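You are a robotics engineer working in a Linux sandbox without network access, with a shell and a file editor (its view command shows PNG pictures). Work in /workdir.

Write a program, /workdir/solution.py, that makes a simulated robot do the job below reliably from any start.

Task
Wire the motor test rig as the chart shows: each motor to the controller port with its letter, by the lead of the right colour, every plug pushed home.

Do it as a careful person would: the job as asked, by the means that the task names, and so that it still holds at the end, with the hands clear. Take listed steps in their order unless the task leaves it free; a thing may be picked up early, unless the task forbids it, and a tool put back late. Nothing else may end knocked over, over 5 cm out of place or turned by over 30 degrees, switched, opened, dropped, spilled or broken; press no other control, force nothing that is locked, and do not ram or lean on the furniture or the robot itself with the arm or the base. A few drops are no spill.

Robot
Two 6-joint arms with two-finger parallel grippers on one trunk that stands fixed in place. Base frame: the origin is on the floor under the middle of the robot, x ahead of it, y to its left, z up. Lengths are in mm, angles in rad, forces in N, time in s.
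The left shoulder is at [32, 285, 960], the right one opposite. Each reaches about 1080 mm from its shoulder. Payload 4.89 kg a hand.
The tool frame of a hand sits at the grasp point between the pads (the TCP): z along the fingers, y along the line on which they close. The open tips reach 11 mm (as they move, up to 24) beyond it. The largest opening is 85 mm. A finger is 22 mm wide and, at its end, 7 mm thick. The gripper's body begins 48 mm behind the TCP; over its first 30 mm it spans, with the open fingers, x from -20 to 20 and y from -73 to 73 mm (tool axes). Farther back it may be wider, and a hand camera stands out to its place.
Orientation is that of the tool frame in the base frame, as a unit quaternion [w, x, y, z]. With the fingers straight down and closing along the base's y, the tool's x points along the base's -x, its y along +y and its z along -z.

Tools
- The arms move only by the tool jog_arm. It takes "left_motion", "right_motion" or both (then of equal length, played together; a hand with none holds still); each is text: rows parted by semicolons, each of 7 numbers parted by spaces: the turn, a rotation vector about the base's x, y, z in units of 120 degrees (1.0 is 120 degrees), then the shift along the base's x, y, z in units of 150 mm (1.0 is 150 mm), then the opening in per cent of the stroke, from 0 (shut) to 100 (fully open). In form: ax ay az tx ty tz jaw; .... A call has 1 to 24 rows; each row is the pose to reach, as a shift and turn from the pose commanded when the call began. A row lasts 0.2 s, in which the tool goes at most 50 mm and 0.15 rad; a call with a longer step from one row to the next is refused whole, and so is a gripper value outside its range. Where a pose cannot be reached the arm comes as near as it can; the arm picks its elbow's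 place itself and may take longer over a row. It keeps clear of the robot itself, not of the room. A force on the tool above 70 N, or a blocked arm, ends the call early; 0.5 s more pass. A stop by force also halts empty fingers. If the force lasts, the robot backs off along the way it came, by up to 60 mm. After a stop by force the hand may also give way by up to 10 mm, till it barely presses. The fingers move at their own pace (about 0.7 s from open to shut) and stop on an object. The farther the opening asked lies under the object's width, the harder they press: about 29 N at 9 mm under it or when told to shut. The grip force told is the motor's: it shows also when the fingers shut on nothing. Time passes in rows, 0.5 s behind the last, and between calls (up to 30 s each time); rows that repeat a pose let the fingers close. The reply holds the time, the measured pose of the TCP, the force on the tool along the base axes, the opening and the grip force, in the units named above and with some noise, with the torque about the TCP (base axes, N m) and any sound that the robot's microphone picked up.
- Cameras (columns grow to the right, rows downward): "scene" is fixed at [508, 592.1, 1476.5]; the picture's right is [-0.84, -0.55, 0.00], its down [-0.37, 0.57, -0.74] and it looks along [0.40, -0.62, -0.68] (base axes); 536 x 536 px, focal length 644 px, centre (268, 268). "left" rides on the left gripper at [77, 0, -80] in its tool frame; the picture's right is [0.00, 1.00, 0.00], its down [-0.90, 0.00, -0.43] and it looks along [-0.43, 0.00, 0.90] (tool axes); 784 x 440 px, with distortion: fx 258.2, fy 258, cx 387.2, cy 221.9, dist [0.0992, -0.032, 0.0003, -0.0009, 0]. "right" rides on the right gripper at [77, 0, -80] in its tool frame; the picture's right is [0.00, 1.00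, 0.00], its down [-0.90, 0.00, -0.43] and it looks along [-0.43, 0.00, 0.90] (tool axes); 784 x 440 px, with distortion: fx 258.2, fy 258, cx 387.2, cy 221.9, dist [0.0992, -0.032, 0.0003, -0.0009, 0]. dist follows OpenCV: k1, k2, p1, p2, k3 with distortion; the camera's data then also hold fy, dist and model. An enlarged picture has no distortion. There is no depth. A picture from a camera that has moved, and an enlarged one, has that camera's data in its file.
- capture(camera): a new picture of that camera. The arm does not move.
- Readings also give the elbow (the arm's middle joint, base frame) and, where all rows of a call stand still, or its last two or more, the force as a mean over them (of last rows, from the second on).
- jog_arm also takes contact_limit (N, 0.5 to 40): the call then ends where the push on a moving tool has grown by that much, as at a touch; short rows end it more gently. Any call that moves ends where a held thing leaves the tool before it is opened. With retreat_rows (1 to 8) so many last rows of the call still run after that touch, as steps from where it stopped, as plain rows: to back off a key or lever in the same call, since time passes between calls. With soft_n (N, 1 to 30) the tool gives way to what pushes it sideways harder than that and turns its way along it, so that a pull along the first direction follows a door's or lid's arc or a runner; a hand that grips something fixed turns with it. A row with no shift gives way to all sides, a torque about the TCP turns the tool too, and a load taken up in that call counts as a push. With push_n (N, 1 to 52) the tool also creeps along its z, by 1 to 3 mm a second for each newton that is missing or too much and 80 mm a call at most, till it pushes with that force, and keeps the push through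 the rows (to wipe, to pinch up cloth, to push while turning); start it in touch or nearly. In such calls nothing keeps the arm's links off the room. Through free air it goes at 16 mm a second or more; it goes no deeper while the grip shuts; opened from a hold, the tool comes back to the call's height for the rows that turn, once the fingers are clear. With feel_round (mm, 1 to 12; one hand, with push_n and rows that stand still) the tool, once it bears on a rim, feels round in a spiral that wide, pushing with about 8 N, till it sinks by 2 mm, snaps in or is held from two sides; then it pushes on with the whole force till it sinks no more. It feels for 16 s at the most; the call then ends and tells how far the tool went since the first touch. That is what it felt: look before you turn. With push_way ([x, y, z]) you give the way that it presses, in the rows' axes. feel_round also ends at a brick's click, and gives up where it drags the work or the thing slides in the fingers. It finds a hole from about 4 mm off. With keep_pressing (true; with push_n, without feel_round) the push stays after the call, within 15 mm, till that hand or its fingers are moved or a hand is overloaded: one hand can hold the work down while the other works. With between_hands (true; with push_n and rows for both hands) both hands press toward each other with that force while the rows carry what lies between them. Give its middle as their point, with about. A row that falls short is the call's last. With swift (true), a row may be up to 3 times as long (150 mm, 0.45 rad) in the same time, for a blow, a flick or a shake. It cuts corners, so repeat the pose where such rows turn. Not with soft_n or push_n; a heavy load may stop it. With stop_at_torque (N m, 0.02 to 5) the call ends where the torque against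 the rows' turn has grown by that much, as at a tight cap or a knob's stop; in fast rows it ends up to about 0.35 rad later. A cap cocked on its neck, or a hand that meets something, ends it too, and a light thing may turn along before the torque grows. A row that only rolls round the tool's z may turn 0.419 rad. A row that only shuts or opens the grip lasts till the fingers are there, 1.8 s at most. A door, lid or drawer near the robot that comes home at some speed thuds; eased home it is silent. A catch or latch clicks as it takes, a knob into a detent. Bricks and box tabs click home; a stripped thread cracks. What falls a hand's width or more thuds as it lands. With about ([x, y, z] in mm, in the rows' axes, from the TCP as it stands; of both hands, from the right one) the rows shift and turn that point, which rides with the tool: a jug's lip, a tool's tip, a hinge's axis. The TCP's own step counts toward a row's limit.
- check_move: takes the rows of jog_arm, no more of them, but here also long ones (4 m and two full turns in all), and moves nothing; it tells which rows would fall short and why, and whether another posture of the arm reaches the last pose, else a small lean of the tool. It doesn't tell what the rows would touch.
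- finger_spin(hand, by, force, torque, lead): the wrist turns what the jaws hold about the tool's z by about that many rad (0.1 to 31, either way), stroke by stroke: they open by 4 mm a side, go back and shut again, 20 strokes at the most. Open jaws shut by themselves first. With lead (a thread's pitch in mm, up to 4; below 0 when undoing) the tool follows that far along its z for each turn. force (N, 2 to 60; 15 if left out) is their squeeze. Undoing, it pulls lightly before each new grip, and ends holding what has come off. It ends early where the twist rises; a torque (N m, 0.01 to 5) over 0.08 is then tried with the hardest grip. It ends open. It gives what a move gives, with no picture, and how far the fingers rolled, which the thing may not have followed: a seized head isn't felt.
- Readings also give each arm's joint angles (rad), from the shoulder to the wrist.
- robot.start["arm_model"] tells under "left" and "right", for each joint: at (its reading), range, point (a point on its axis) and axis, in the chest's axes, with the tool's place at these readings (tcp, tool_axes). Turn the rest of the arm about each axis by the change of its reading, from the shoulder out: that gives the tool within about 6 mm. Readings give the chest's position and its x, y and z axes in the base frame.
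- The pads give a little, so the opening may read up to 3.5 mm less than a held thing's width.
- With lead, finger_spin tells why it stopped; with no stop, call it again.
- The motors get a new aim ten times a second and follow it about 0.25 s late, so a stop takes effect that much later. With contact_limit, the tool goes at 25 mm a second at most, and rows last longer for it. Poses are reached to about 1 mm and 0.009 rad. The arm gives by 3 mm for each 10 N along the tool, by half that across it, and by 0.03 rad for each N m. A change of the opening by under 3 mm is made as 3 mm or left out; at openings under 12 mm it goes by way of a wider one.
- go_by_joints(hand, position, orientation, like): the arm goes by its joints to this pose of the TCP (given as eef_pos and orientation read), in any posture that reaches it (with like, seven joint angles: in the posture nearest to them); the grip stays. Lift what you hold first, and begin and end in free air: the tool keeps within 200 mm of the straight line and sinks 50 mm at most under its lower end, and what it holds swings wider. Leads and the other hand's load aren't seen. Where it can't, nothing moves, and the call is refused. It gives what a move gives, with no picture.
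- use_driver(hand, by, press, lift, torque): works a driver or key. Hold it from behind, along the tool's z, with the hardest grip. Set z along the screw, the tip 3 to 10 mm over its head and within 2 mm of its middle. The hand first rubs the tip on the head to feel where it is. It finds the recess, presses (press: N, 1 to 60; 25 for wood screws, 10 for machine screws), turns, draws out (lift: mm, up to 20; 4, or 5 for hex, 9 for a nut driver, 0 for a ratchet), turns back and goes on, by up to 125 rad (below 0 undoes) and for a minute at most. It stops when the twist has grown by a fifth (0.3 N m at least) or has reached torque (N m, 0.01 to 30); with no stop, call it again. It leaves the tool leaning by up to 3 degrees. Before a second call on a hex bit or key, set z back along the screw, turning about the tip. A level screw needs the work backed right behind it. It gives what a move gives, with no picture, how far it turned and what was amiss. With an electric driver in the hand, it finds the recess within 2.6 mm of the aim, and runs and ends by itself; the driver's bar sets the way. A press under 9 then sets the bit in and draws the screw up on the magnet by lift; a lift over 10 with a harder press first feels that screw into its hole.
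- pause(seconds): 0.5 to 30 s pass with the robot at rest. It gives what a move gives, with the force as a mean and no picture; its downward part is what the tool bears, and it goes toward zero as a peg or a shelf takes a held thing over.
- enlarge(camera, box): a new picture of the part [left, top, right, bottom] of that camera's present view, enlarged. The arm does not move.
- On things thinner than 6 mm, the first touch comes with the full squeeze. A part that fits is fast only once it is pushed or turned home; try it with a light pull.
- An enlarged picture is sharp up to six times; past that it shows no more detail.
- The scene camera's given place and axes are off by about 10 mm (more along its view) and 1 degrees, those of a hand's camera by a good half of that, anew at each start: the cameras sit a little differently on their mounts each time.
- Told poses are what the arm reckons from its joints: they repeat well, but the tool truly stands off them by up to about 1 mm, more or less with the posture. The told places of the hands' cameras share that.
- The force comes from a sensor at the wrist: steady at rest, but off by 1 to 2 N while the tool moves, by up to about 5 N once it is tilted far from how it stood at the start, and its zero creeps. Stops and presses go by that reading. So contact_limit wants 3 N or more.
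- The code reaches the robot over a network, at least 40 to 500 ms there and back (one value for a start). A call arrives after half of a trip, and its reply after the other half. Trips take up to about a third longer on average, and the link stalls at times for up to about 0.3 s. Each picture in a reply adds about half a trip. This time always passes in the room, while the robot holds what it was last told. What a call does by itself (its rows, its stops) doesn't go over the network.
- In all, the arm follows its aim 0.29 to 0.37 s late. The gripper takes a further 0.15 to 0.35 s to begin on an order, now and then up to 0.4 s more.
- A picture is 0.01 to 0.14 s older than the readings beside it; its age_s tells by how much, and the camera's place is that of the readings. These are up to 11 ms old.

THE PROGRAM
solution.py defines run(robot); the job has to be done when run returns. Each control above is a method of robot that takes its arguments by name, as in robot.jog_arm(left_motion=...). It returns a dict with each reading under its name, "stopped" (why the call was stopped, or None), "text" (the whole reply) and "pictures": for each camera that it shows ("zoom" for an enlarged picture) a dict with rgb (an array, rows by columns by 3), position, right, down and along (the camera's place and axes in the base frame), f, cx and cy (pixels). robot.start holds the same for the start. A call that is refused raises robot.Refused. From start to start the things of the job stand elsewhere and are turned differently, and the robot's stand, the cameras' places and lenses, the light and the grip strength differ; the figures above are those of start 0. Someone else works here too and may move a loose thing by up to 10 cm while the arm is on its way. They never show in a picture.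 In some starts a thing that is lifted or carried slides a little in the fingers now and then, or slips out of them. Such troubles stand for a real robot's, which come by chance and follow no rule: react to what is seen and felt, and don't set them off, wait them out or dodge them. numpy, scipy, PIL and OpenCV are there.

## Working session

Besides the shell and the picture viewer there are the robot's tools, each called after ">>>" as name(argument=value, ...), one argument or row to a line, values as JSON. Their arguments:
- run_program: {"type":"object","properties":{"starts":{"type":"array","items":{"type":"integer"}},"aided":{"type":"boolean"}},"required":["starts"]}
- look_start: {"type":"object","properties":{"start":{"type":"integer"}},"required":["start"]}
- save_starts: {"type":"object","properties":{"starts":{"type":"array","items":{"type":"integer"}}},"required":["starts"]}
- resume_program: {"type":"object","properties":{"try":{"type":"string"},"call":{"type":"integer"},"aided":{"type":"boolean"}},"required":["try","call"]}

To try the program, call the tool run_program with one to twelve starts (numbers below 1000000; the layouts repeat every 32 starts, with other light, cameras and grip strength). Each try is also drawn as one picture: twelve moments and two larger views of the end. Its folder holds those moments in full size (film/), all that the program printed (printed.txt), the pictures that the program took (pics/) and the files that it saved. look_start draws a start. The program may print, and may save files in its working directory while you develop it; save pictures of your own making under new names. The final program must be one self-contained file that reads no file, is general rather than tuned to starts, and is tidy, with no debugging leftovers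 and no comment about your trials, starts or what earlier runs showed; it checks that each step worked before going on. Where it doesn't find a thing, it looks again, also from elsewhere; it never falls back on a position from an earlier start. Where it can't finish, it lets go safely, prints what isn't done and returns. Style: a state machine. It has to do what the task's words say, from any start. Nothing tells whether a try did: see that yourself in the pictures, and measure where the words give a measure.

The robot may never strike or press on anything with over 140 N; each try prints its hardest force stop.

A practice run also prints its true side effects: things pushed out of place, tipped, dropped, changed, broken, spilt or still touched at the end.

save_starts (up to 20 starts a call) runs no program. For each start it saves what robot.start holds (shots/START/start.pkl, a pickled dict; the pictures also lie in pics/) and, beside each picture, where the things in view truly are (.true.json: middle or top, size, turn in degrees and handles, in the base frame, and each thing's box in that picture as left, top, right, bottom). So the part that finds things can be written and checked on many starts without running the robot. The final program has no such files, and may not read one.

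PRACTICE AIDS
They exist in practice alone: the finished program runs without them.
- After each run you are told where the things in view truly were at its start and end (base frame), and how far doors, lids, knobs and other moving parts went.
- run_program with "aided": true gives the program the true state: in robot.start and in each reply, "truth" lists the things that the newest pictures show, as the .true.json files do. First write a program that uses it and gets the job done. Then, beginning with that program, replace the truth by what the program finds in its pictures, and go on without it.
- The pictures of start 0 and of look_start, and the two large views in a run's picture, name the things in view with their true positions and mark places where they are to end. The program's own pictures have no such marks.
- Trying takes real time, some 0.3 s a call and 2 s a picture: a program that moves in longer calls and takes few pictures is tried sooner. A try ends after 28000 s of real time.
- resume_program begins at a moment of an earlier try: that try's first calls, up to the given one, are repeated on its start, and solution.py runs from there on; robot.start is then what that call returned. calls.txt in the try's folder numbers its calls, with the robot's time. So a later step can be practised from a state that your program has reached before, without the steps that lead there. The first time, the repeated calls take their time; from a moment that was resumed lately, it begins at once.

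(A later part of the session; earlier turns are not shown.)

```bash
cd /workdir; cat pv.py pk.py st.py; sed -n 1,330p src/h_job.py
```

```text
import sys
exec(open('lib.py').read())
run=sys.argv[1];ns=[int(x) for x in sys.argv[4:]]
A=[load(run,n) for n in ns]
mont([bgr(v) for v in A],int(sys.argv[2]),int(sys.argv[3]),labels=[f'{v.n} {v.tag}' for v in A])
import sys,glob,cv2,os
from mont import mont
fs=sorted(glob.glob(f'/workdir/runs/{sys.argv[1]}/peek_*.jpg'))
if len(sys.argv)>4: fs=fs[int(sys.argv[4]):int(sys.argv[5])]
mont([cv2.imread(f) for f in fs],int(sys.argv[2]),int(sys.argv[3]),labels=[os.path.basename(f)[5:-4] for f in fs])
exec(open('lib.py').read())
import zlib,io
class _U(pickle.Unpickler):
    def persistent_load(self, k): return None if k == 'robot' else globals()[k[1:]]
def state(f): return _U(io.BytesIO(zlib.decompress(open(glob.glob(f)[0],'rb').read()))).load()[0]

def cases(kind):
    import re
    out=[]
    for f in sorted(glob.glob('runs/*/log.txt')):
        run=f.split('/')[1]
        if run<'024': continue
        for l in open(f):
            w=l.split()
            if re.match('-- '+kind,l): out.append((run,int(w[4]),int(w[6]),w[2]))
    return out


# ---------------------------------------------------------------- the job

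CORD_OPENING, WIDE_OPENING = 15.0, 60.0
DRAW = 14.0
MOST_SETBACKS = 7  # in the survey, or with one lead, before it is given up


def first_of(options, allowed):
    """The cheapest of some (cost, choice) pairs that is allowed."""
    for _, choice in sorted(options, key=lambda option: option[0]):
        if allowed(choice):
            return choice
    raise NoWay("the arms have no pose for this step")


def outward(hand, point):
    """The azimuth in which an arm reaches out to a point."""
    return azimuth(point - MIRROR[hand] @ SHOULDER)


def crosswise(lean):
    """The right tool's axes for holding a cord up so that its long end leaves toward the left."""
    return turn(heading(-70 * DEG) * lean) @ leaning(-105 * DEG, 5 * DEG)


def curling(point, toward, tilt):
    """A plug whose cord leaves it tilted from the vertical toward an azimuth, and curls on that way."""
    return Pose(point, axes(-math.cos(tilt) * Z - math.sin(tilt) * heading(toward), heading(toward)))


def cord_above(point, height):
    """Balls round a cord that hangs down to a point."""
    return np.array([[*(point + Z * h), 25 + 0.2 * h] for h in np.arange(0, max(height, 120), 30)])


class Job:
    """The state machine. Each state is a method that returns the next one, or raises a Setback."""

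    def __init__(self, robot):
        self.hands = Hands(robot)
        self.room = Room(self.hands)
        self.stood = None     # the rig's frame at the start
        self.pinned = None    # colour of the lead for which the rig stands shifted
        self.letters = None   # of the ports and of the motors
        self.wiring = {}      # colour: (index of its port, index of its motor) in SOCKETS
        self.todo = []        # colours, the next one first
        self.filled = {}      # socket: colour of the plug that snapped home in it
        self.seen_at = {}     # colour: where that lead last lay
        self.colour = self.bench = self.lead = None   # the lead in hand, its bench map and its trace there
        self.crossing = []    # colours of the leads that lay across it
        self.missed = []      # spots where the fingers did not get a cord
        self.held = {}        # hand: the pose of the plug in its fingers, in the tool's frame
        self.tries = collections.Counter()

    @property
    def rig(self):
        return self.room.rig

    @property
    def yaw(self):
        return azimuth(self.rig.R[:, 0])

    def again(self, what):
        """Count one more try of something with the present lead. Returns how many that makes."""
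        self.tries[self.colour, what] += 1
        return self.tries[self.colour, what]

    # ------------------------------------------------------------ survey

    def find_rig(self):
        hands = self.hands
        hands.opening["left"] = STROKE
        for x, y, z, lean in ((620, 250, 1030, 20), (540, 250, 1080, 16), (660, 330, 1080, 24), (640, 130, 1080, 20),
                              (560, 470, 1080, 20)):
            hands.move("left", Pose([x, y, z], leaning(0, lean * DEG)), rest=2)
            rig = spot_rig(hands.look("left", np.array([x + 170, y, BENCH_HEIGHT + 50]), 640))
            if rig is not None:
                self.room.rig = rig
                return self.measure_rig
        raise Setback("could not find the rig")

    def measure_rig(self):
        hands, room = self.hands, self.room
        middle = self.rig.to_world([30, 0, 56])
        farther = 15 * (self.again("measure") - 1)
        views = [("left", room.look_from("left", middle, self.yaw + toward * DEG, lean * DEG, far + farther, 330, 0))
                 for toward, lean, far in ((0, 20, 240), (55, 5, 220), (-55, 5, 220), (-90, 20, 230), (0, 35, 300))]
        room.travel("left", room.home("left").shifted(100 * Y))
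        views += [("right", room.look_from("right", middle, toward * DEG, lean * DEG, far + farther, 340, 5 * DEG))
                  for toward, lean, far in ((55, 22, 330), (20, 25, 380))]
        room.travel("right", room.home("right"))
        room.rig, hands.mount = calibrate(views, self.rig)
        for hand in HANDS:
            hands.white[hand] = hands.white[hand] / WHITE * socket_white([v for h, v in views if h == hand], self.rig)
        if self.wiring:
            return self.clear_rig
        self.stood = self.rig
        self.letters = read_rig([view for _, view in views], self.rig)
        return self.study_chart

    def study_chart(self):
        for toward, lean, distance, aside in ((0, 62, 470, -70), (-10, 50, 560, -70), (10, 62, 560, 60),
                                              (-20, 62, 560, -200)):
            view = self.room.look_from("left", self.rig.p + [260, aside, 180], toward * DEG, lean * DEG, distance, 760)
            try:
                colours, self.room.chart = read_chart(view)
            except Setback:
                continue
            ports, motors = self.letters
            self.wiring = {c: (ports.index(letter), 5 + motors.index(letter)) for letter, c in colours.items()}
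            # The left hand comes at the motors from the left, so they are wired from right to left.
            self.todo = sorted(self.wiring, key=lambda c: -self.wiring[c][1])
            return self.clear_rig
        raise Setback("could not read the chart")

    # ------------------------------------------------------------ leads on the bench

    def bench_map(self, hand, centre, distance):
        centre = np.r_[centre[:2], self.rig.p[2]]
        toward = 0.6 * outward(hand, centre)
        view = self.room.look_from(hand, centre, toward, 4 * DEG, distance, 1.8 * distance, 14 * DEG)
        return BenchMap(view, centre, self.rig, self.room.chart)

    def trace_lead(self, centre, distance):
        """Make bench maps from a place on, till one shows the present lead well. Returns the lead's score there."""
        for _ in range(3):
            self.bench = self.bench_map("right", centre, distance)
            leads = {c: lead for c in self.todo if (lead := self.bench.lead(c))}
            self.seen_at.update({c: lead.spots.mean(0) for c, lead in leads.items()})
            self.lead = leads.pop(self.colour, None)
            if self.lead is None:
                break
            if self.lead.score > 200 or norm((self.seen_at[self.colour] - centre)[:2]) < 35:
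                own = cKDTree(self.lead.spots)
                self.crossing = [c for c, lead in leads.items() if own.query(lead.spots)[0].min() < 7]
                print("lead", round(self.lead.score), self.lead.pinned, self.crossing)  #dbg
                return self.lead.score
            centre, distance = self.seen_at[self.colour], 330
        return -np.inf

    def find_lead(self):
        """Look for the present lead from place to place; only after that will a poor trace of it do."""
        self.hands.opening["right"] = STROKE
        for least in (100, -np.inf):
            places = [(self.seen_at[self.colour], 330)] if self.colour in self.seen_at else []
            places += [(self.rig.p + [x, y, 0], 440) for x, y in ((60, -290), (60, -480), (150, -400), (-30, -330),
                                                                 (60, -700), (-40, -60), (150, -100))]
            for centre, distance in places:
                with contextlib.suppress(NoWay):
                    if self.trace_lead(centre, distance) > least:
                        return self.pick_cord
        return self.find_loose

    def cord_grip(self, spot, course, lean):
        """The tool pose with the fingers' lowest corners on the bench beside a cord."""
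        R = leaning(course, lean)
        return Pose(np.r_[spot[:2], self.rig.p[2]] - R @ [11 * np.sign(lean), 0, TIP]
                    - 3 * np.sign(lean) * heading(course), R)

    def plan_pick(self, hand, shortest=40, longest=70):
        """A clear spot on the cord, best that far from a plug; its distance from there; the tool pose that takes it."""
        bench, options = self.bench, []
        for spot, course, straight, length in list(zip(*self.lead[:4]))[::3]:
            if spot[0] < bench.edge + 18 or length < 14:
                continue
            ahead = bench.crossed(self.colour, spot, course, length)
            behind = bench.crossed(self.colour, spot, course + math.pi, 25)
            cost = (120 * (1 - straight) + 12 * abs(wrap(course - 0.3)) + 70 * ahead + 120 * (ahead and behind)
                    + max(0, length - longest) + max(0, length - longest - 40) + 2 * max(0, shortest - length)
                    + 100 * sum(norm(spot - other) < 25 for other in self.missed)
                    + max(0, self.rig.to_local(spot)[1] + 215))
            # A finger that leans far comes down by its corner only.
            for width, leans in ((23, (0, 10, 20, -10, -20)), (13, (30, 38, -30))):
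                middles = [spot + aside * heading(course + math.pi / 2) for aside in (0, -1.5, 1.5, -3, 3)]
                crowded = [bench.crowding(middle, course, width) + norm(middle - spot) for middle in middles]
                options += [(cost + min(crowded) + 2.2 * abs(lean),
                             (spot, length, middles[np.argmin(crowded)], course, lean * DEG)) for lean in leans]

        def allowed(choice):
            pose = self.cord_grip(*choice[2:])
            return (min(ease(hand, pose), ease(hand, pose.shifted(45 * Z))) > 0.05
                    and self.room.clearance(hand, pose.shifted(4 * Z), CORD_OPENING) > 2.5)

        spot, length, *grip = first_of(options, allowed)
        return spot, length, self.cord_grip(*grip)

    def grip_cord(self, hand, spot, pose):
        """Make sure that the cord is still there, set the fingers on the bench on both sides of it, and shut them."""
        hands = self.hands
        hands.opening[hand] = CORD_OPENING
        self.missed.append(spot)
        self.room.travel(hand, pose.shifted(45 * Z), rest=2)
        view, across = hands.look(hand, spot, 160), pose.R[:, 1]
        strip = lead_map(view.sample(sheet(spot, across, cross(Z, across), 80, 80, 1.0)), self.colour, 1.0)
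        profile = strip[35:46, 32:49].mean(0)
        if profile.max() < 0.35:
            raise Setback(f"the {self.colour} lead is no longer where it was")
        weights = profile ** 2 * (np.abs(np.arange(17) - profile.argmax()) < 4)
        pose = pose.shifted(across * (weights @ np.arange(-8, 9) / weights.sum()))
        hands.move(hand, pose.shifted(11 * Z), speed=90.0)
        if not hands.feel(hand, pose.shifted(-8 * Z)):
            raise Setback("the fingers did not meet the bench")
        print("touch", hands.aim[hand].p[2] - pose.p[2], "lean", math.acos(-pose.R[2, 2]) / DEG, self.rig.to_local(spot))  #dbg
        hands.move(hand, hands.aim[hand].shifted(0.7 * Z))
        if not THINNEST_CORD < hands.jaws(hand, 0.0) < THICKEST_CORD:
            hands.jaws(hand, CORD_OPENING)
            raise Setback(f"the fingers missed the {self.colour} cord")
        self.missed.clear()

    def lay_down(self, hand, length=300.0):
        """Lay what hangs from a hand, about that long, out flat on the freest strip of the bench, and let go."""
        hands, room, bench = self.hands, self.room, self.bench
        room.make_way(OTHER[hand])
        unfit, options = bench.unfit(self.colour, self.todo), []
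        for x, y, swing in itertools.product(range(-40, 221, 20), range(-220, -560, -20), range(-90, 91, 15)):
            end = self.rig.p + [x, y, 0]
            toward = outward(hand, end) + np.clip(swing, -60, 60) * DEG
            course = outward(hand, end) + swing * DEG + math.pi * (hand in self.held)
            strip = sheet(end + (30 - length / 2) * heading(course), heading(course), heading(course + math.pi / 2),
                          length + 20, 64, 8.0)
            cost = (500 * sample(unfit, bench.cells(strip)).mean() + 0.1 * abs(swing) + 10 * abs(wrap(course - 0.3))
                    + max(0, norm(end - SHOULDER) - 930))
            options += [(cost + 0.2 * lean, (end, toward, lean * DEG, course)) for lean in (10, 25, 38)]

        def way(end, toward, lean, course):
            low = self.cord_grip(end, toward, lean).shifted(6 * Z)
            return [low.shifted(share * (length - 45) * (Z - heading(course))) for share in (1, 0.7, 0.35, 0)]

        other = room.other_arm(hand) + [0, 0, 0, 40]
        high, *_, low = way(*first_of(options, lambda choice: all(
            ease(hand, pose) > 0.08 and room.clearance(hand, pose, 50, other) > 3 for pose in way(*choice))))
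        print("lay", self.rig.to_local(high.p), self.rig.to_local(low.p), min(o[0] for o in options))  #dbg
        room.travel(hand, high, speed=100.0, rest=4)
        hands.move(hand, low.shifted(8 * Z), speed=80.0)
        hands.feel(hand, low)
        self.release(hand, hands.gap(hand) + 25)
        self.seen_at[self.colour] = (high.p + low.p) / 2
        room.travel(hand, room.home(hand))

    def clear_rig(self):
        """Before any wiring is in the way: see whether the rig stands on a lead."""
        pinned = []
        for centre in ([130, -170, 0], [30, -200, 0]):
            bench = self.bench_map("left", self.rig.to_world(centre), 330)
            leads = {colour: bench.lead(colour) for colour in self.todo}
            pinned += [(lead.score, colour) for colour, lead in leads.items() if lead and lead.pinned]
        print("pinned", pinned)  #dbg
        self.room.travel("left", self.room.home("left"))
        for _, self.colour in sorted(pinned, reverse=True):
            if not self.lies_clear() and self.again("shift") <= 2:
                self.pinned = self.colour
                return self.shift_rig
        return self.choose_lead

    def lies_clear(self):
        """Whether the present lead is to be seen well away from the rig."""
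        leads = (self.bench_map("right", self.rig.p + [20, y, 0], 440).lead(self.colour) for y in (-290, -470, -650))
        clear = any(lead and lead.score > 30 and not lead.pinned and self.rig.to_local(lead.spots)[:, 1].max() < -200
                    for lead in leads)
        self.room.travel("right", self.room.home("right"))
        return clear

    def shift_rig(self):
        """The left hand lifts the rig by its middle motor and sets it down farther left, off the lead."""
        hands, room = self.hands, self.room
        # The rig is pushed back along its own length, so it is carried nearly that way too.
        way = unit(Y + self.rig.R[:, 1])
        grip = first_of(enumerate(self.rig @ Pose(MOTOR_GRIP, leaning(side * math.pi / 2, 0)) for side in (-1, 1)),
                        lambda pose: all(ease("left", pose.shifted(v)) > 0.02 for v in (0, 45 * Z, 45 * Z + 130 * way)))
        hands.opening["left"] = MOTOR_DEPTH + 18
        room.travel("left", grip.shifted(45 * Z))
        if hands.feel("left", grip):
            raise Setback("the fingers met the rig too early")
        try:
            if abs(hands.jaws("left", 0.0) - MOTOR_DEPTH) > 5:
                raise Setback("the fingers did not close squarely on the motor")
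            hands.feel("left", grip.shifted(10 * Z), 35.0)
            self.carry_rig(12 * way)
        finally:
            with contextlib.suppress(Setback):
                hands.feel("left", hands.aim["left"].shifted((grip.p - 1.5 - hands.aim["left"].p) * Z), 25.0)
            hands.jaws("left", MOTOR_DEPTH + 18)
            hands.feel("left", hands.aim["left"].shifted(50 * Z), 10.0)
        room.travel("right", room.home("right"))
        return self.find_rig

    def carry_rig(self, step):
        """Carry the rig left in steps, till the right hand's camera sees the lead lie free."""
        hands, watched = self.hands, self.rig.to_world([70, -170, 0])
        view = self.room.look_from("right", watched, 0.6 * outward("right", watched), 4 * DEG, 330, 600, 14 * DEG)
        free = 0
        for _ in range(11):
            lead = BenchMap(view, watched, self.rig, self.room.chart).lead(self.colour)
            print("carry", lead and (lead.pinned, round(lead.score)))  #dbg
            if hands.feel("left", hands.aim["left"].shifted(step), 8.0) or not hands.holds("left"):
                return
            self.room.rig = self.rig.shifted(step)
            free = free + 1 if lead and not lead.pinned else 0
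            if free > 3 or free and lead.score > 120:
                return
            view = hands.look("right", watched, 600)

    def choose_lead(self):
        self.hands.wary = False
        if self.pinned and self.pinned not in self.todo:
            return self.return_rig
        if not self.todo:
            return self.inspect
        self.colour = self.todo[0]
        return self.find_lead

    def pick_cord(self):
        try:
            spot, length, pose = self.plan_pick("right")
        except NoWay:
            return self.fetch_lead if self.again("fetch") <= 3 else self.find_loose
        self.grip_cord("right", spot, pose)
        self.hands.move("right", self.hands.aim["right"].shifted(45 * Z), speed=90.0)
        if "white" in self.crossing or self.bench.crossed(self.colour, spot, azimuth(-pose.R[:, 0]), length):
            return self.dip_end
        return self.lift_lead

    def dip_end(self):
        """Rise with the cord's short end pointing down, so that a lead which lies across it slides off."""
        room, low = self.room, self.rig.p * [1, 0, 1] + [15, -100, 130]
        options = [(abs(dip - 55) + 0.3 * abs(toward + 105) + 0.1 * ahead,
                    Pose(low + ahead * X, leaning(toward * DEG, -dip * DEG)))
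                   for dip in (55, 45, 35) for toward in (-105, -120, -135) for ahead in (0, 30)]
```

```bash
cd /workdir; sed -n 330,660p src/h_job.py
```

```text
                   for dip in (55, 45, 35) for toward in (-105, -120, -135) for ahead in (0, 30)]
        dipped = first_of(options, lambda pose: min(ease("right", pose), ease("right", pose.shifted(110 * Z))) > 0.08
                          and room.clearance("right", pose) > 25)
        room.travel("right", dipped, speed=100.0, rest=3)
        peek(self, "dip", 450)  #dbg
        self.hands.move("right", dipped.shifted(110 * Z), speed=60.0, rest=3)
        peek(self, "dip", 450)  #dbg
        return self.lift_lead

    def fetch_lead(self):
        """Drag a lead that the right hand cannot lift by its end over the bench toward that hand."""
        hands, room, bench = self.hands, self.room, self.bench
        try:
            hand, (spot, _, pose) = "right", self.plan_pick("right", 120, FAR)
        except NoWay:
            hand, (spot, _, pose) = "left", self.plan_pick("left", 120, FAR)
        room.make_way(OTHER[hand])
        hands.wary = bool(self.filled)
        unfit, options = bench.unfit(self.colour, self.todo), []
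        for course, far in itertools.product(np.arange(0, 360, 15) * DEG, (100, 140, 180)):
            end = spot + far * heading(course)
            strip = sheet(end - 70 * heading(course), heading(course), heading(course + math.pi / 2), 160, 56, 8.0)
            options.append((500 * sample(unfit, bench.cells(strip)).mean() + norm((end - SHOULDER)[:2]),
                            pose.shifted(end - spot)))
        end = first_of(options, lambda goal: ease(hand, goal) > 0.05 and all(
            room.clearance(hand, pose.toward(goal, share).shifted(15 * Z), 5) > 2 for share in np.linspace(0, 1, 7)))
        self.grip_cord(hand, spot, pose)
        hands.move(hand, hands.aim[hand].shifted(15 * Z), speed=60.0)
        hands.feel(hand, end.shifted(15 * Z), 6.0)
        hands.feel(hand, hands.aim[hand].shifted(-12 * Z))
        self.release(hand, CORD_OPENING + 10)
        self.seen_at[self.colour] = (pose.p + end.p) / 2
        room.travel(hand, room.home(hand))
        return self.choose_lead

    def lift_lead(self):
        """Hold the cord up crosswise, so that the hanging plug shows a broad face to the robot."""
        options = [(lean + 0.2 * abs(y + 80), Pose([self.rig.p[0] + 15, y, self.rig.p[2] + 350], crosswise(lean * DEG)))
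                   for lean in (12, 20, 28) for y in (-80, -110)]
        self.room.travel("right", first_of(options, lambda pose: ease("right", pose) > 0.15), speed=120.0)
        self.hands.wary = False
        if not self.hands.holds("right"):
            raise Setback(f"the {self.colour} cord slipped from the fingers")
        return self.unhook

    def find_hooked(self):
        """Points on another lead that the lifted one has taken up with it, if there is any."""
        hands, level = self.hands, self.rig.p[2]
        # Much else in the room is white, so the white lead counts only where it lay across this one.
        others = [colour for colour in self.todo[1:] if colour != "white" or colour in self.crossing]
        if not others:
            return np.zeros((0, 3))
        hands.opening["left"] = 60.0
        top = hands.aim["right"].p
        middle = np.r_[top[:2] + [15, 40], level + 90]
        sides = [(-10, 30), (-70, 30)] + [(-110, 20), (-40, 5)] * ("white" in others)
        cord = cord_above(middle, 260)
        views = [self.room.look_from("left", middle, toward * DEG, lean * DEG, 370, 640, 8 * DEG, cord)
                 for toward, lean in sides]
        points = middle + np.mgrid[-130:130:4, -130:130:4, -66:100:4].reshape(3, -1).T
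        return hooked_lead(views, self.colour, others, points, level + 3)

    def unhook(self):
        """If another lead's loop hangs on the lifted plug, lower the plug and walk it out between that lead's legs."""
        hands, room, hooked = self.hands, self.room, self.find_hooked()
        if not len(hooked):
            return self.take_first
        room.travel("left", room.home("left"))
        if self.again("unhook") % 4 == 0:
            raise Setback(f"another lead hangs on the {self.colour} one")
        to_feet = -unit([*np.cov(hooked.T)[2, :2], 0])
        print("hooked", len(hooked), np.cov(hooked.T)[2, :2] / hooked[:, 2].var(), hooked[:, 2].max() - self.rig.p[2])  #dbg
        top = hands.aim["right"].p
        for far, drop in ((0, 75), (120, 75)):
            goals = [(-share, Pose(top + share * far * to_feet - drop * Z, crosswise(lean * DEG)))
                     for share in (1, 0.75, 0.5, 0) for lean in (20, 30, 40)]
            hands.move("right", first_of(goals, lambda pose: ease("right", pose) > 0.08
                                         and room.clearance("right", pose) > 30), speed=100.0, rest=3)
            peek(self, "unhook", 450)  #dbg
        return self.lift_lead

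    # ------------------------------------------------------------ from hand to hand

    def sight_plug(self, hand, expected, viewpoints, distance, reach, fingers=(), loose=False):
        """Find a plug from two viewpoints (azimuth, lean) or more; unless loose, the other hand holds it up."""
        middle = expected.to_world(PLUG_MIDDLE)
        cord = cord_above(middle, 0 if loose else self.hands.aim[OTHER[hand]].p[2] - middle[2])
        sightings, best = [], (0.0, None, None)
        for n, (toward, lean) in enumerate(np.radians(viewpoints)):
            wide = n > 2 and not loose
            view = self.room.look_from(hand, middle, toward, lean, distance + 60 * wide,
                                       460 if wide else 110 + 3.5 * reach, 8 * DEG, cord)
            sightings.append(Sighting(view, self.colour, middle, fingers))
            for other in sightings[-2::-1][:2]:
                pair = [other, sightings[-1]]
                fit, merit = find_plug(pair, expected, reach if n < 2 or loose else 100,
                                       3.0 if loose else 0.5 if n < 2 else 1.5)
                print("plug fit", merit, fit and (fit.agreement, fit.slips.ravel()))  #dbg
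                best = max(best, (merit, fit, pair), key=lambda found: found[0])
                if best[0] > (1.33 if n < 2 else 1.25 if n < len(viewpoints) - 1 else 1.1):
                    print("plug", desc(best[1].plug.shifted(-expected.p)))  #dbg
                    return best[1:]
        raise Setback(f"could not find the {self.colour} plug")

    def free_grip(self, hand, plug, grips, gap, other, least=0.0):
        """The plug's frame, as it is or flipped, and the first of the grips on it that the arm can take; or None."""
        for grip, frame in itertools.product(grips, (plug, plug @ FLIP)):
            # From a roll beyond 2 rad the wrist would have to unwind by a full turn, with the cord in hand.
            if all(ease(hand, pose) > 0.05 and joints_for(hand, pose)[5] < 2
                   and self.room.clearance(hand, pose, gap, other) > least
                   for pose in (frame @ grip, (frame @ grip).backed(50))):
                return frame, grip
        return None

    def grasp_plug(self, hand, fit, sightings, grip, width, gap):
        """Come up to a plug with the fingers that far apart, look once more, and close them on it."""
        hands, plug = self.hands, fit.plug
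        hands.opening[hand] = gap
        cord = np.array([[*plug.to_world([0, 0, -d]), 8] for d in (0, 15, 35, 55)])
        self.room.travel(hand, (plug @ grip).backed(50), cord, rest=2)
        close = Sighting(hands.look(hand, plug.to_world(PLUG_MIDDLE), 60), self.colour, plug.p, sightings[0].fingers)
        plug, _, agreement = polish(sightings + [close], fit, (2.0, 1.2, 0.7, 0.5))
        print("close fit", agreement, plug.p - fit.plug.p, turn_between(fit.plug.R, plug.R) / DEG)  #dbg
        if agreement[-1] < 0.3:
            raise Setback(f"the {self.colour} plug is not where it was seen")
        tru(self, "near", plug)  #dbg
        hands.settle(hand, plug @ grip)
        tru(self, "round", plug)  #dbg
        if not width - 3.5 < hands.jaws(hand, 0.0) < width + 1.2:
            print("gap", hands.gap(hand))  #dbg
            self.release(hand, gap)
            raise Setback(f"the fingers did not close squarely on the {self.colour} plug")
        print("gap", hands.gap(hand))  #dbg
        held = squared(hands.measured(hand).inverse() @ plug, Y)
        self.held[hand] = held.shifted(-held.to_world(PLUG_MIDDLE)[1] * Y)
        tru(self, "shut", hands.measured(hand) @ self.held[hand])  #dbg

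    def release(self, hand, gap):
        """Open a hand and draw it back."""
        hands = self.hands
        hands.jaws(hand, gap)
        self.held.pop(hand, None)
        here = hands.aim[hand]
        back = first_of(enumerate(here.backed(far) for far in (70, 50, 30, 0)), lambda pose: ease(hand, pose) > 0)
        if hands.wary:
            hands.back_out(hand, back.p - here.p)
        else:
            hands.move(hand, back, speed=100.0)

    def take_hanging(self, hand, expected, viewpoints, distance, reach, grips):
        """Take a hanging plug by its narrow faces; the other hand swings it round if it faces the wrong way."""
        hands, room, holder, gap = self.hands, self.room, OTHER[hand], PLUG_WIDE + 20
        hands.opening[hand] = 60.0
        for _ in range(3):
            tru(self, "before draw")  #dbg
            # A plug at rest may hang askew; drawn up a little, it falls into line under its cord.
            for _ in range(2):
                hands.move(holder, hands.aim[holder].shifted(DRAW * Z / 2), speed=20.0, rest=2)
                tru(self, "drawn")  #dbg
            fit, sightings = self.sight_plug(hand, expected.shifted(DRAW * Z), viewpoints, distance, reach)
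            found = self.free_grip(hand, fit.plug, grips, gap, room.other_arm(hand))
            if found:
                return self.grasp_plug(hand, fit._replace(plug=found[0]), sightings, found[1], PLUG_WIDE, gap)

            def swung(pose, spin, shift):
                return pose.turned(Z * spin * DEG, fit.plug.p).shifted(shift)

            def allowed(swing):
                top = swung(hands.aim[holder], *swing)
                return ease(holder, top) > 0.08 and room.clearance(holder, top) > 30 and all(
                    self.free_grip(hand, swung(fit.plug, swing[0] + stray, swing[1]), grips, gap,
                                   arm_balls(holder, top, hands.gap(holder)), 5.0) for stray in (0, -12, 12))

            shifts = [np.array(v) for v in itertools.product((0, -50), (0, -50), (0, 50))]
            swing = first_of([(abs(spin) + 0.3 * norm(v), (spin, v)) for spin in range(-105, 106, 15) for v in shifts],
                             allowed)
            print("swing", swing)  #dbg
            room.travel(hand, room.home(hand))
            room.travel(holder, swung(hands.aim[holder], *swing), speed=120.0)
            expected = swung(fit.plug, *swing)
        raise Setback(f"the {self.colour} plug does not hang so that it can be taken")

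    def take_first(self):
        """The left hand takes the plug that hangs from the right one."""
        top = self.hands.aim["right"]
        ahead = azimuth(-top.R[:, 0])
        self.take_hanging("left", curling(top.p - 40 * heading(ahead) - 195 * Z, ahead, -12 * DEG),
                          [(-70, 32), (-10, 30), (-45, 25), (-100, 30), (15, 25)], 270, 36,
                          [plug_grip(slant * DEG, Y) for slant in (42, 37)])
        return self.let_hang

    def let_hang(self):
        """The right hand lets go, and the left one holds the lead out with the other plug hanging."""
        hands, room, rig = self.hands, self.room, self.rig
        aside = min(rig.p[1] - 280, 10)
        options = [(abs(tilt - 50) + 0.3 * abs(x - 50) + 0.1 * abs(y - aside),
                    curling([rig.p[0] + x, y, rig.p[2] + 430], 150 * DEG, tilt * DEG) @ self.held["left"].inverse())
                   for tilt in (50, 58, 66) for x in (50, 35, 20) for y in (aside, aside + 30)]
        hang = first_of(options, lambda pose: ease("left", pose) > 0.2)
        if hands.holds("right"):
            span = norm(hands.aim["right"].to_world(TIP * Z) - (hands.aim["left"] @ self.held["left"]).p)
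            # The cord between the hands must stay slack.
            share = min(1.0, span / 175)
            options = [(lean + far, Pose(hang.p - share * np.array([45, far, 130]), crosswise(lean * DEG)))
                       for lean in (30, 40, 50) for far in (120, 140, 160)]
            room.together(hang, first_of(options, lambda pose: room.pair_clearance(hang, pose) > 10), speed=120.0)
            hands.jaws("right", 45.0)
            self.held.pop("right", None)
            hands.move("right", hands.aim["right"].shifted([-30, -70, 30]))
        else:
            room.travel("left", hang, speed=120.0)
        return self.pinch_second

    def pinch_second(self):
        """The right hand takes the hanging plug by its nose, and leaves the body free for the left one."""
        top = self.hands.aim["left"] @ self.held["left"]
        toward = azimuth(top.R[:, 0])
        self.take_hanging("right", curling(top.p + 65 * heading(toward) - 235 * Z, toward + math.pi, -8 * DEG),
                          [(50, 24), (-15, 24), (90, 26), (20, 30), (70, 35)], 300, 45,
                          [nose_grip(slant * DEG) for slant in (12, 17, 22)])
        return self.plug_motor

    # ------------------------------------------------------------ into the sockets

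    def seat(self, socket, height=0.0):
        """The left tool's pose with its plug so high over a socket: a port from the front, a motor from the left."""
        poses = [self.rig @ Pose(SOCKETS[socket] + height * Z, axes(-Z, side * X)) @ self.held["left"].inverse()
                 for side in (-1, 1)]
        return max(poses, key=lambda pose: pose.R[:, 2] @ self.rig.R @ (X if socket < 5 else -Y))

    def offer_pose(self, left_poses):
        """Where the right hand holds the second plug nose down before the rig, with the left one at these poses."""
        held, room, motor = self.held["right"], self.room, self.wiring[self.colour][1]
        options = []
        for toward, lean, roll in itertools.product(range(40, 121, 10), (68, 76, 84, 92), (0, math.pi)):
            R = leaning(toward * DEG, lean * DEG) @ turn(Z * roll) @ held.R
            tilt, spin = math.acos(np.clip(-R[2, 2], -1, 1)) / DEG, wrap(azimuth(R[:, 0]) / DEG + 10, 180)
            options += [(abs(ahead + 70) + abs(aside + 110) + abs(spin) + 2 * max(0, tilt - 12) + lean,
                         Pose(self.rig.to_world([ahead, SOCKETS[motor, 1] + aside, 105]), R) @ held.inverse())
                        for ahead in (-70, -90, -110) for aside in (-110, -140, -80) if tilt < 45 and abs(spin) < 45]

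        def allowed(pose):
            plug = pose @ held
            take = plug @ plug_grip(48 * DEG, -X * np.sign(plug.R[0, 0]))
            return (all(room.pair_clearance(left, pose.shifted(rise * Z)) > 8 for left, rise in left_poses)
                    and all(ease("left", p) > 0.08 and room.clearance("left", p, 30) > 10
                            for p in (take, take.backed(50))))

        return first_of(options, allowed)

    def check_rig(self, socket):
        """Bring the rig's frame up to date from where the left hand is, and from beside that if need be."""
        hands, steady = self.hands, False
        for shift, width in ((None, 300), ([-25, 25, 15], 450), ([0, -40, 0], 450)):
            if shift is not None:
                hands.move("left", hands.aim["left"].shifted(shift), rest=2)
            view = hands.look("left", self.rig.to_world(SOCKETS[socket]), width)
            rig, seen = track_rig(view, self.rig, self.filled)
            print("rig", rig.p - self.rig.p, (azimuth(rig.R[:, 0]) - self.yaw) / DEG, np.array(seen))  #dbg
            moved, self.room.rig = norm(rig.p - self.rig.p), rig
            if socket in seen and moved < 8:
                return
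            steady = moved < 8 and (steady or len(seen) >= 3)
        if not steady:
            raise Setback("the rig's sockets are not to be seen")

    def check_grip(self):
        """See how far the plug has slid in the left fingers."""
        hands = self.hands
        tool = hands.measured("left")
        plug = tool @ self.held["left"]
        view = hands.look("left", plug.to_world(PLUG_MIDDLE + 5 * Z), 60, past_fingers=False)
        far = slide(Sighting(view, self.colour, plug.p, finger_boxes(tool, hands.gap("left"))), plug, tool.R[:, 1])
        print("slide", far)  #dbg
        self.held["left"] = self.held["left"].backed(-far)

    def height(self, socket):
        """How far the left hand is above where it would hold its plug home in a socket."""
        return (self.hands.measured("left").p - self.seat(socket).p)[2]

    def press(self, socket, *forces, **options):
        """Push the left hand's plug down with one force after another. Returns whether it snapped home."""
        hands = self.hands
        start = hands.measured("left").p
        for force in forces:
            hands.play({"left": [hands.aim["left"]] * 3}, push_n=force, push_way=[0, 0, -1], **options)
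            print("pushed", force, options, self.rig.to_local((hands.measured("left") @ self.held["left"]).p) - SOCKETS[socket], hands.force("left"), said(self)[:2])  #dbg
            if hands.heard("snap"):
                self.filled[socket] = self.colour
            skid = norm((hands.measured("left").p - start)[:2])
            if socket in self.filled or self.height(socket) < -2 or skid > 2.5:
                break
        return socket in self.filled

    def feel_for_slot(self, socket):
        """Feel round on a socket's rim, and set the plug upright again."""
        hands, held = self.hands, self.held["left"]
        if self.press(socket, 3) or self.press(socket, 10, feel_round=5):
            return
        upright, tip = self.seat(socket), (hands.measured("left") @ held).to_world(BLADE * Z)
        hands.move("left", upright.shifted(tip - (upright @ held).to_world(BLADE * Z) + 0.5 * Z), rest=2)
        if hands.heard("snap"):
            self.filled[socket] = self.colour

    def press_shoulders(self, socket):
        """Push a plug that stands in its slot with the finger ends on top of it, on both sides of the cord."""
        hands = self.hands
        hands.jaws("left", hands.gap("left") + 8)
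        hands.move("left", self.seat(socket, PLUG_BODY + 4), speed=40.0)
        hands.jaws("left", 6.0)
        self.press(socket, 15, 28, 38, 46)

    def push_home(self, socket):
        """Push the left hand's plug into a socket; only a plug that has entered the slot is pushed hard."""
        self.check_grip()
        self.hands.settle("left", self.seat(socket, BLADE + 3))
        for attempt in range(4):
            if attempt:
                self.feel_for_slot(socket)
            if socket in self.filled or self.press(socket, 12, 22):
                break
            if self.height(socket) < BLADE - 2:
                if not (self.press(socket, 30, 38) or self.press(socket, 1)):
                    self.press_shoulders(socket)
                break
        if not self.press(socket, 1):
            raise Setback(f"the {self.colour} plug did not snap home")

    def let_go(self, width, way, far):
        """The left hand leaves a plug in its socket."""
        hands = self.hands
```

```bash
cd /workdir; sed -n 660,931p src/h_job.py; python3 pv.py 065_start166 2 784 5 23 24 25
```

```text
        hands = self.hands
        hands.jaws("left", width + 11)
        hands.take_bearings("left")
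        del self.held["left"]
        hands.back_out("left", 45 * way)
        hands.back_out("left", first_of(enumerate(far * way - back * X for back in (0, 30, 60, 100)),
                                        lambda shift: ease("left", hands.aim["left"].shifted(shift)) > 0.02))

    def plug_motor(self):
        hands, room = self.hands, self.room
        motor = self.wiring[self.colour][1]
        high = first_of(enumerate(self.seat(motor, 130).shifted(-back * X) for back in (0, 20, 40, 60)),
                        lambda pose: ease("left", pose) > 0.1)
        offer = self.offer_pose([(high, 50), (self.seat(motor, 25), 0)])
        room.together(high, offer.shifted(50 * Z), speed=120.0, rest=2)
        self.check_rig(motor)
        room.together(self.seat(motor, 25), self.offer_pose([(self.seat(motor, 25), 0)]), speed=80.0, rest=1)
        self.push_home(motor)
        self.let_go(PLUG_WIDE, unit(Z - hands.aim["left"].R[:, 2]), 120)
        hands.opening["left"] = 45.0
        hands.move("left", hands.aim["left"].shifted(-200 * X))
        return self.take_second

    def take_second(self):
        """The left hand takes the plug that the right one offers by its broad faces."""
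        hands, room, gap = self.hands, self.room, PLUG_THIN + 11
        hands.check_hold("right")
        hands.opening["left"] = 45.0
        fit, sightings = self.sight_plug("left", hands.measured("right") @ self.held["right"],
                                         [(-70, 36), (-10, 36), (-45, 25), (-90, 30), (10, 20)], 250,
                                         12 if hands.gap("right") > PLUG_THIN else 27,
                                         finger_boxes(hands.measured("right"), hands.gap("right")))
        grip = plug_grip(48 * DEG, -X * np.sign(fit.plug.R[0, 0]), 4.5)
        if not self.free_grip("left", fit.plug, [grip], gap, room.other_arm("left"), -8.0):
            raise Setback(f"the left hand cannot get at the {self.colour} plug")
        self.grasp_plug("left", fit, sightings, grip, PLUG_THIN, gap)
        self.release("right", 28.0)
        room.travel("right", room.home("right"))
        return self.plug_port

    def plug_port(self):
        hands, port = self.hands, self.wiring[self.colour][0]
        high = self.seat(port, 60)
        hands.move("left", high.turned(self.rig.R[:, 1] * 20 * DEG, high.p).shifted(self.rig.R @ [-60, -18, 0]),
                   speed=100.0, rest=2)
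        self.check_rig(port)
        hands.move("left", self.seat(port, 18).shifted(-25 * self.rig.R[:, 0]), speed=80.0)
        hands.move("left", self.seat(port, 15), speed=60.0, rest=1)
        self.push_home(port)
        self.todo.remove(self.colour)
        self.let_go(PLUG_THIN, unit(0.45 * Z - hands.aim["left"].R[:, 2]), 110)
        self.room.travel("left", self.room.home("left"))
        return self.choose_lead

    def return_rig(self):
        """Push the shifted rig back with both finger ends against its board."""
        hands, room = self.hands, self.room
        far, way = -self.rig.to_local(self.stood.p)[1], -self.rig.R[:, 1]
        if far < 18 or self.again("return") > 4:
            self.pinned = None
            return self.choose_lead
        R = leaning(azimuth(way), 8 * DEG)
        low = Pose(self.rig.to_world([50, 146 + 25, 6]) - R @ [-11, 0, 11], R)

        def over(pose):
            options = [(back - rise, pose.shifted(rise * Z - back * X))
                       for rise in (230, 190, 150) for back in (0, 50, 100)]
            return first_of(options, lambda high: ease("left", high) > 0.05)

        hands.opening["left"] = STROKE
        room.travel("left", over(low.shifted(-30 * way)))
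        hands.move("left", low.shifted(40 * Z), speed=100.0)
        if not hands.feel("left", low):
            hands.feel("left", low.shifted((25 + far) * way), 32.0)
            room.rig = self.rig.shifted(max(0, (hands.measured("left").p - low.p) @ way - 25) * way)
        hands.move("left", hands.aim["left"].shifted(25 * Z - 50 * way), speed=80.0)
        hands.move("left", over(hands.aim["left"].shifted(-25 * Z)))
        self.look_over([(0, 12)])
        return self.return_rig

    def look_over(self, viewpoints):
        """Bring the rig's frame up to date from above. Returns the sockets that show an empty slot and no plug."""
        room, plugged, empty = self.room, set(), set()
        for toward, lean in np.radians(viewpoints):
            view = room.look_from("left", self.rig.to_world([30, 0, 70]), self.yaw + toward, lean, 430, 420)
            room.rig, seen = track_rig(view, self.rig, self.filled)
            plugged.update(socket for socket in seen if socket in self.filled)
            empty.update(match_slots(view, find_slots(view), self.rig, 2.5)[0])
            print("look over", np.array(seen), empty, self.stood.to_local(self.rig.p))  #dbg
        room.travel("left", room.home("left"))
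        return empty - plugged

    def inspect(self):
        """See that every plug is still in its socket; both hands end clear of the rig."""
        for socket in self.look_over([(0, 12), (-50, 8), (30, 20)]):
            self.filled.pop(socket, None)
        return None

    # ------------------------------------------------------------ setbacks

    def recover(self):
        """Go on from what the hands hold now."""
        hands = self.hands
        hands.wait(0.5)
        hands.wary = self.half_done()
        slipped = any(not hands.holds_fast(hand) for hand in self.held)
        # A plug that has slipped may have left its cord in the fingers.
        self.held = {hand: plug if hands.holds_fast(hand) else None
                     for hand, plug in self.held.items() if hands.holds(hand)}
        hands.gripped = {hand: width for hand, width in hands.gripped.items() if hands.holds_fast(hand)}
        if self.again("recover") >= MOST_SETBACKS:
            return self.give_up if self.todo else self.stop
        if not self.wiring:
            return self.find_rig
        for hand in HANDS:
            if not hands.holds(hand):
                self.withdraw(hand)
        if self.held.get("left"):
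            low = self.room.clearance("left", hands.aim["left"]) < 25
            if low and hands.feel("left", hands.aim["left"].shifted(22 * Z), 10.0):
                raise Setback(f"the {self.colour} plug is stuck")
            if hands.holds("right"):
                self.withdraw("right")
            if self.again("left") % 3:
                return self.plug_port if self.half_done() else self.let_hang
        elif hands.holds_fast("right") and (slipped or self.again("right") % 3):
            if self.half_done() and self.held.get("right") or not (self.half_done() or "right" in self.held):
                self.withdraw("left")
                return self.offer_loose if self.half_done() else self.lift_lead
        self.put_away()
        return self.find_loose if self.half_done() else self.choose_lead if self.filled else self.find_rig

    def half_done(self):
        """Whether the present lead is in its motor and has yet to go into its port."""
        return self.colour in self.todo and self.wiring[self.colour][1] in self.filled

    def find_loose(self):
        """Look for a plug that has come to lie on or about the rig; the right hand takes the cord behind it."""
        hands, room = self.hands, self.room
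        motor = self.rig.to_world(SOCKETS[self.wiring[self.colour][1]])
        middle = motor + self.rig.R @ [-100, -30, -20]
        hands.opening["right"] = 60.0
        views = [room.look_from("right", middle, toward * DEG, lean * DEG, 430, 700)
                 for toward, lean in ((20, 5), (75, 28), (-10, 32))]
        sightings = [Sighting(view, self.colour, middle) for view in views]
        places = [place for place in plug_places(sightings, middle, 220, 0.25)
                  if norm(place - motor) < 310 and -40 < place[2] - self.rig.p[2]
                  and cKDTree(self.rig.to_world(SOCKETS)).query(place)[0] > 15]
        print("places", *[self.rig.to_local(p).round() for p in places[:6]])  #dbg
        for place in places[:3]:
            with contextlib.suppress(Setback):
                fit, sightings = self.sight_plug("right", Pose(place, axes(-X, Y)).backed(-PLUG_BODY / 2),
                                                 [(20, 8), (75, 30), (-10, 32), (45, 40)], 330, 15, loose=True)
                break
        else:
            raise Setback(f"could not find a loose {self.colour} plug")
        tru(self, "loose", fit.plug)  #dbg
        self.grip_loose(fit.plug, *cord_behind(sightings, fit.plug, 42 + 8 * (self.again("loose") % 3 == 2)))
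        return self.offer_loose if self.half_done() else self.lift_lead

    def grip_loose(self, plug, spot, course):
        """The right hand takes a cord at a spot in the air or on something, square to its plug's broad faces."""
        hands, room, gap = self.hands, self.room, 22.0
        wide = turn(cross(plug.R[:, 2], course)) @ plug.R[:, 0]
        options = []
        # To be lifted, a lead has to leave the fingers with its long end on the camera's side.
        sides = (1, -1) if self.half_done() else (-1,)
        for side, roll, lean in itertools.product(sides, range(0, 360, 15), (0, 15, -15, 30, -30)):
            R = axes(course, Z if abs(course[2]) < 0.95 else X) @ turn(Z * roll * DEG)
            R = axes(R[:, 0], side * course) @ turn(Y * lean * DEG)
            cost = 60 * (1 + R[2, 2]) + 60 * (1 - abs(R[:, 1] @ wide)) + 0.6 * abs(lean) + 15 * (side < 0)
            if abs(R[:, 1] @ wide) > 0.6 or not self.half_done():
                options.append((cost, Pose(spot - R @ [0, 0, TIP], R)))
        grip = first_of(options, lambda pose: all(ease("right", p) > 0.05 and room.clearance("right", p, gap) > 0
                                                  for p in (pose.backed(4), pose.backed(70))))
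        print("loose", self.rig.to_local(spot), course, desc(plug), desc(grip))  #dbg
        hands.opening["right"] = gap
        room.travel("right", grip.backed(70), rest=1)
        if hands.feel("right", grip.backed(-9)):
            hands.move("right", hands.aim["right"].backed(0.7))
        if not THINNEST_CORD < hands.jaws("right", 0.0) < THICKEST_CORD:
            self.release("right", gap)
            raise Setback(f"the fingers missed the {self.colour} cord")
        hands.wary = bool(self.filled)
        if self.half_done():
            self.held["right"] = hands.measured("right").inverse() @ plug
        hands.feel("right", hands.aim["right"].shifted(40 * Z), 6.0)

    def offer_loose(self):
        """Take the second plug to where the left hand can get at it."""
        hands, room = self.hands, self.room
        offer = self.offer_pose([(room.home("left"), 0)])
        if norm(offer.p - hands.aim["right"].p) > 30:
            over = Pose(np.r_[hands.aim["right"].p[:2], offer.p[2]], hands.aim["right"].R)
            for pose in (over, over.shifted(offer.p - over.p)):
                if ease("right", pose) > 0 and hands.feel("right", pose, 6.0):
                    raise Setback(f"the {self.colour} lead is caught on something")
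        room.travel("right", offer, speed=100.0, rest=3)
        peek(self, "offer", 450)  #dbg
        return self.take_second

    def withdraw(self, hand):
        """Open a hand and take it out of the way; warily, if it may catch a lead that is fast elsewhere."""
        hands, room = self.hands, self.room
        hands.wary = self.half_done() or hands.holds(OTHER[hand])
        here, other = hands.aim[hand], room.other_arm(hand)
        if hands.opening[hand] < CORD_OPENING:
            # Where there is room the fingers open so wide that no plug can jam between them.
            spare = min(room.clearance(hand, here, WIDE_OPENING) - 60, room.clearance(hand, here, WIDE_OPENING, other))
            self.release(hand, WIDE_OPENING if spare > 0 else hands.gap(hand) + 14)
        elif room.clearance(hand, here, other=other) < 40:
            self.release(hand, hands.opening[hand])
        room.travel(hand, room.home(hand))
        hands.wary = self.half_done()

    def set_down(self, hand):
        """Take what a hand holds as far down as there is room."""
        hands, room = self.hands, self.room
        other, here = room.other_arm(hand), hands.aim[hand]
        lower = (here.shifted(-drop * Z) for drop in range(15, 460, 15))
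        way = list(itertools.takewhile(lambda pose: room.clearance(hand, pose, other=other) > 15, lower))
        if way:
            hands.feel(hand, way[-1])

    def put_away(self):
        """Put down whatever the hands hold, and take them out of the way."""
        hands = self.hands
        if all(hands.holds(hand) for hand in HANDS):
            self.withdraw("right")
        for hand in HANDS:
            with contextlib.suppress(Setback):
                if hands.holds(hand) and self.colour in self.todo and not self.half_done():
                    self.lay_down(hand)
            if hands.holds(hand):
                self.set_down(hand)
            self.withdraw(hand)

    def give_up(self):
        """Let go of the present lead and go on to the next."""
        with contextlib.suppress(Setback):
            self.put_away()
        self.todo = [colour for colour in self.todo if colour != (self.colour or self.todo[0])]
        return self.choose_lead

    def stop(self):
        if self.rig is not None:
            self.put_away()
        return None

    def report(self):
        if not self.wiring:
            print("Not done: the rig and the chart could not be read.")
        for colour, sockets in self.wiring.items():
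            for socket, name in zip(sockets, ("port", "motor")):
                if socket not in self.filled:
                    print(f"Not done: the {colour} lead is not in its {name}.")


def run(robot):
    job = Job(robot)
    state, setbacks = job.find_rig, 0
    while state is not None:
        try:
            state = state()
        except Exception as trouble:  # whatever went wrong, the hands must not be left holding things
            print(f"{state.__name__}: {trouble}")
            setbacks += 1
            if setbacks < 5 * MOST_SETBACKS:
                state = job.recover
            else:
                state = None if state == job.stop else job.stop
    job.report()
```

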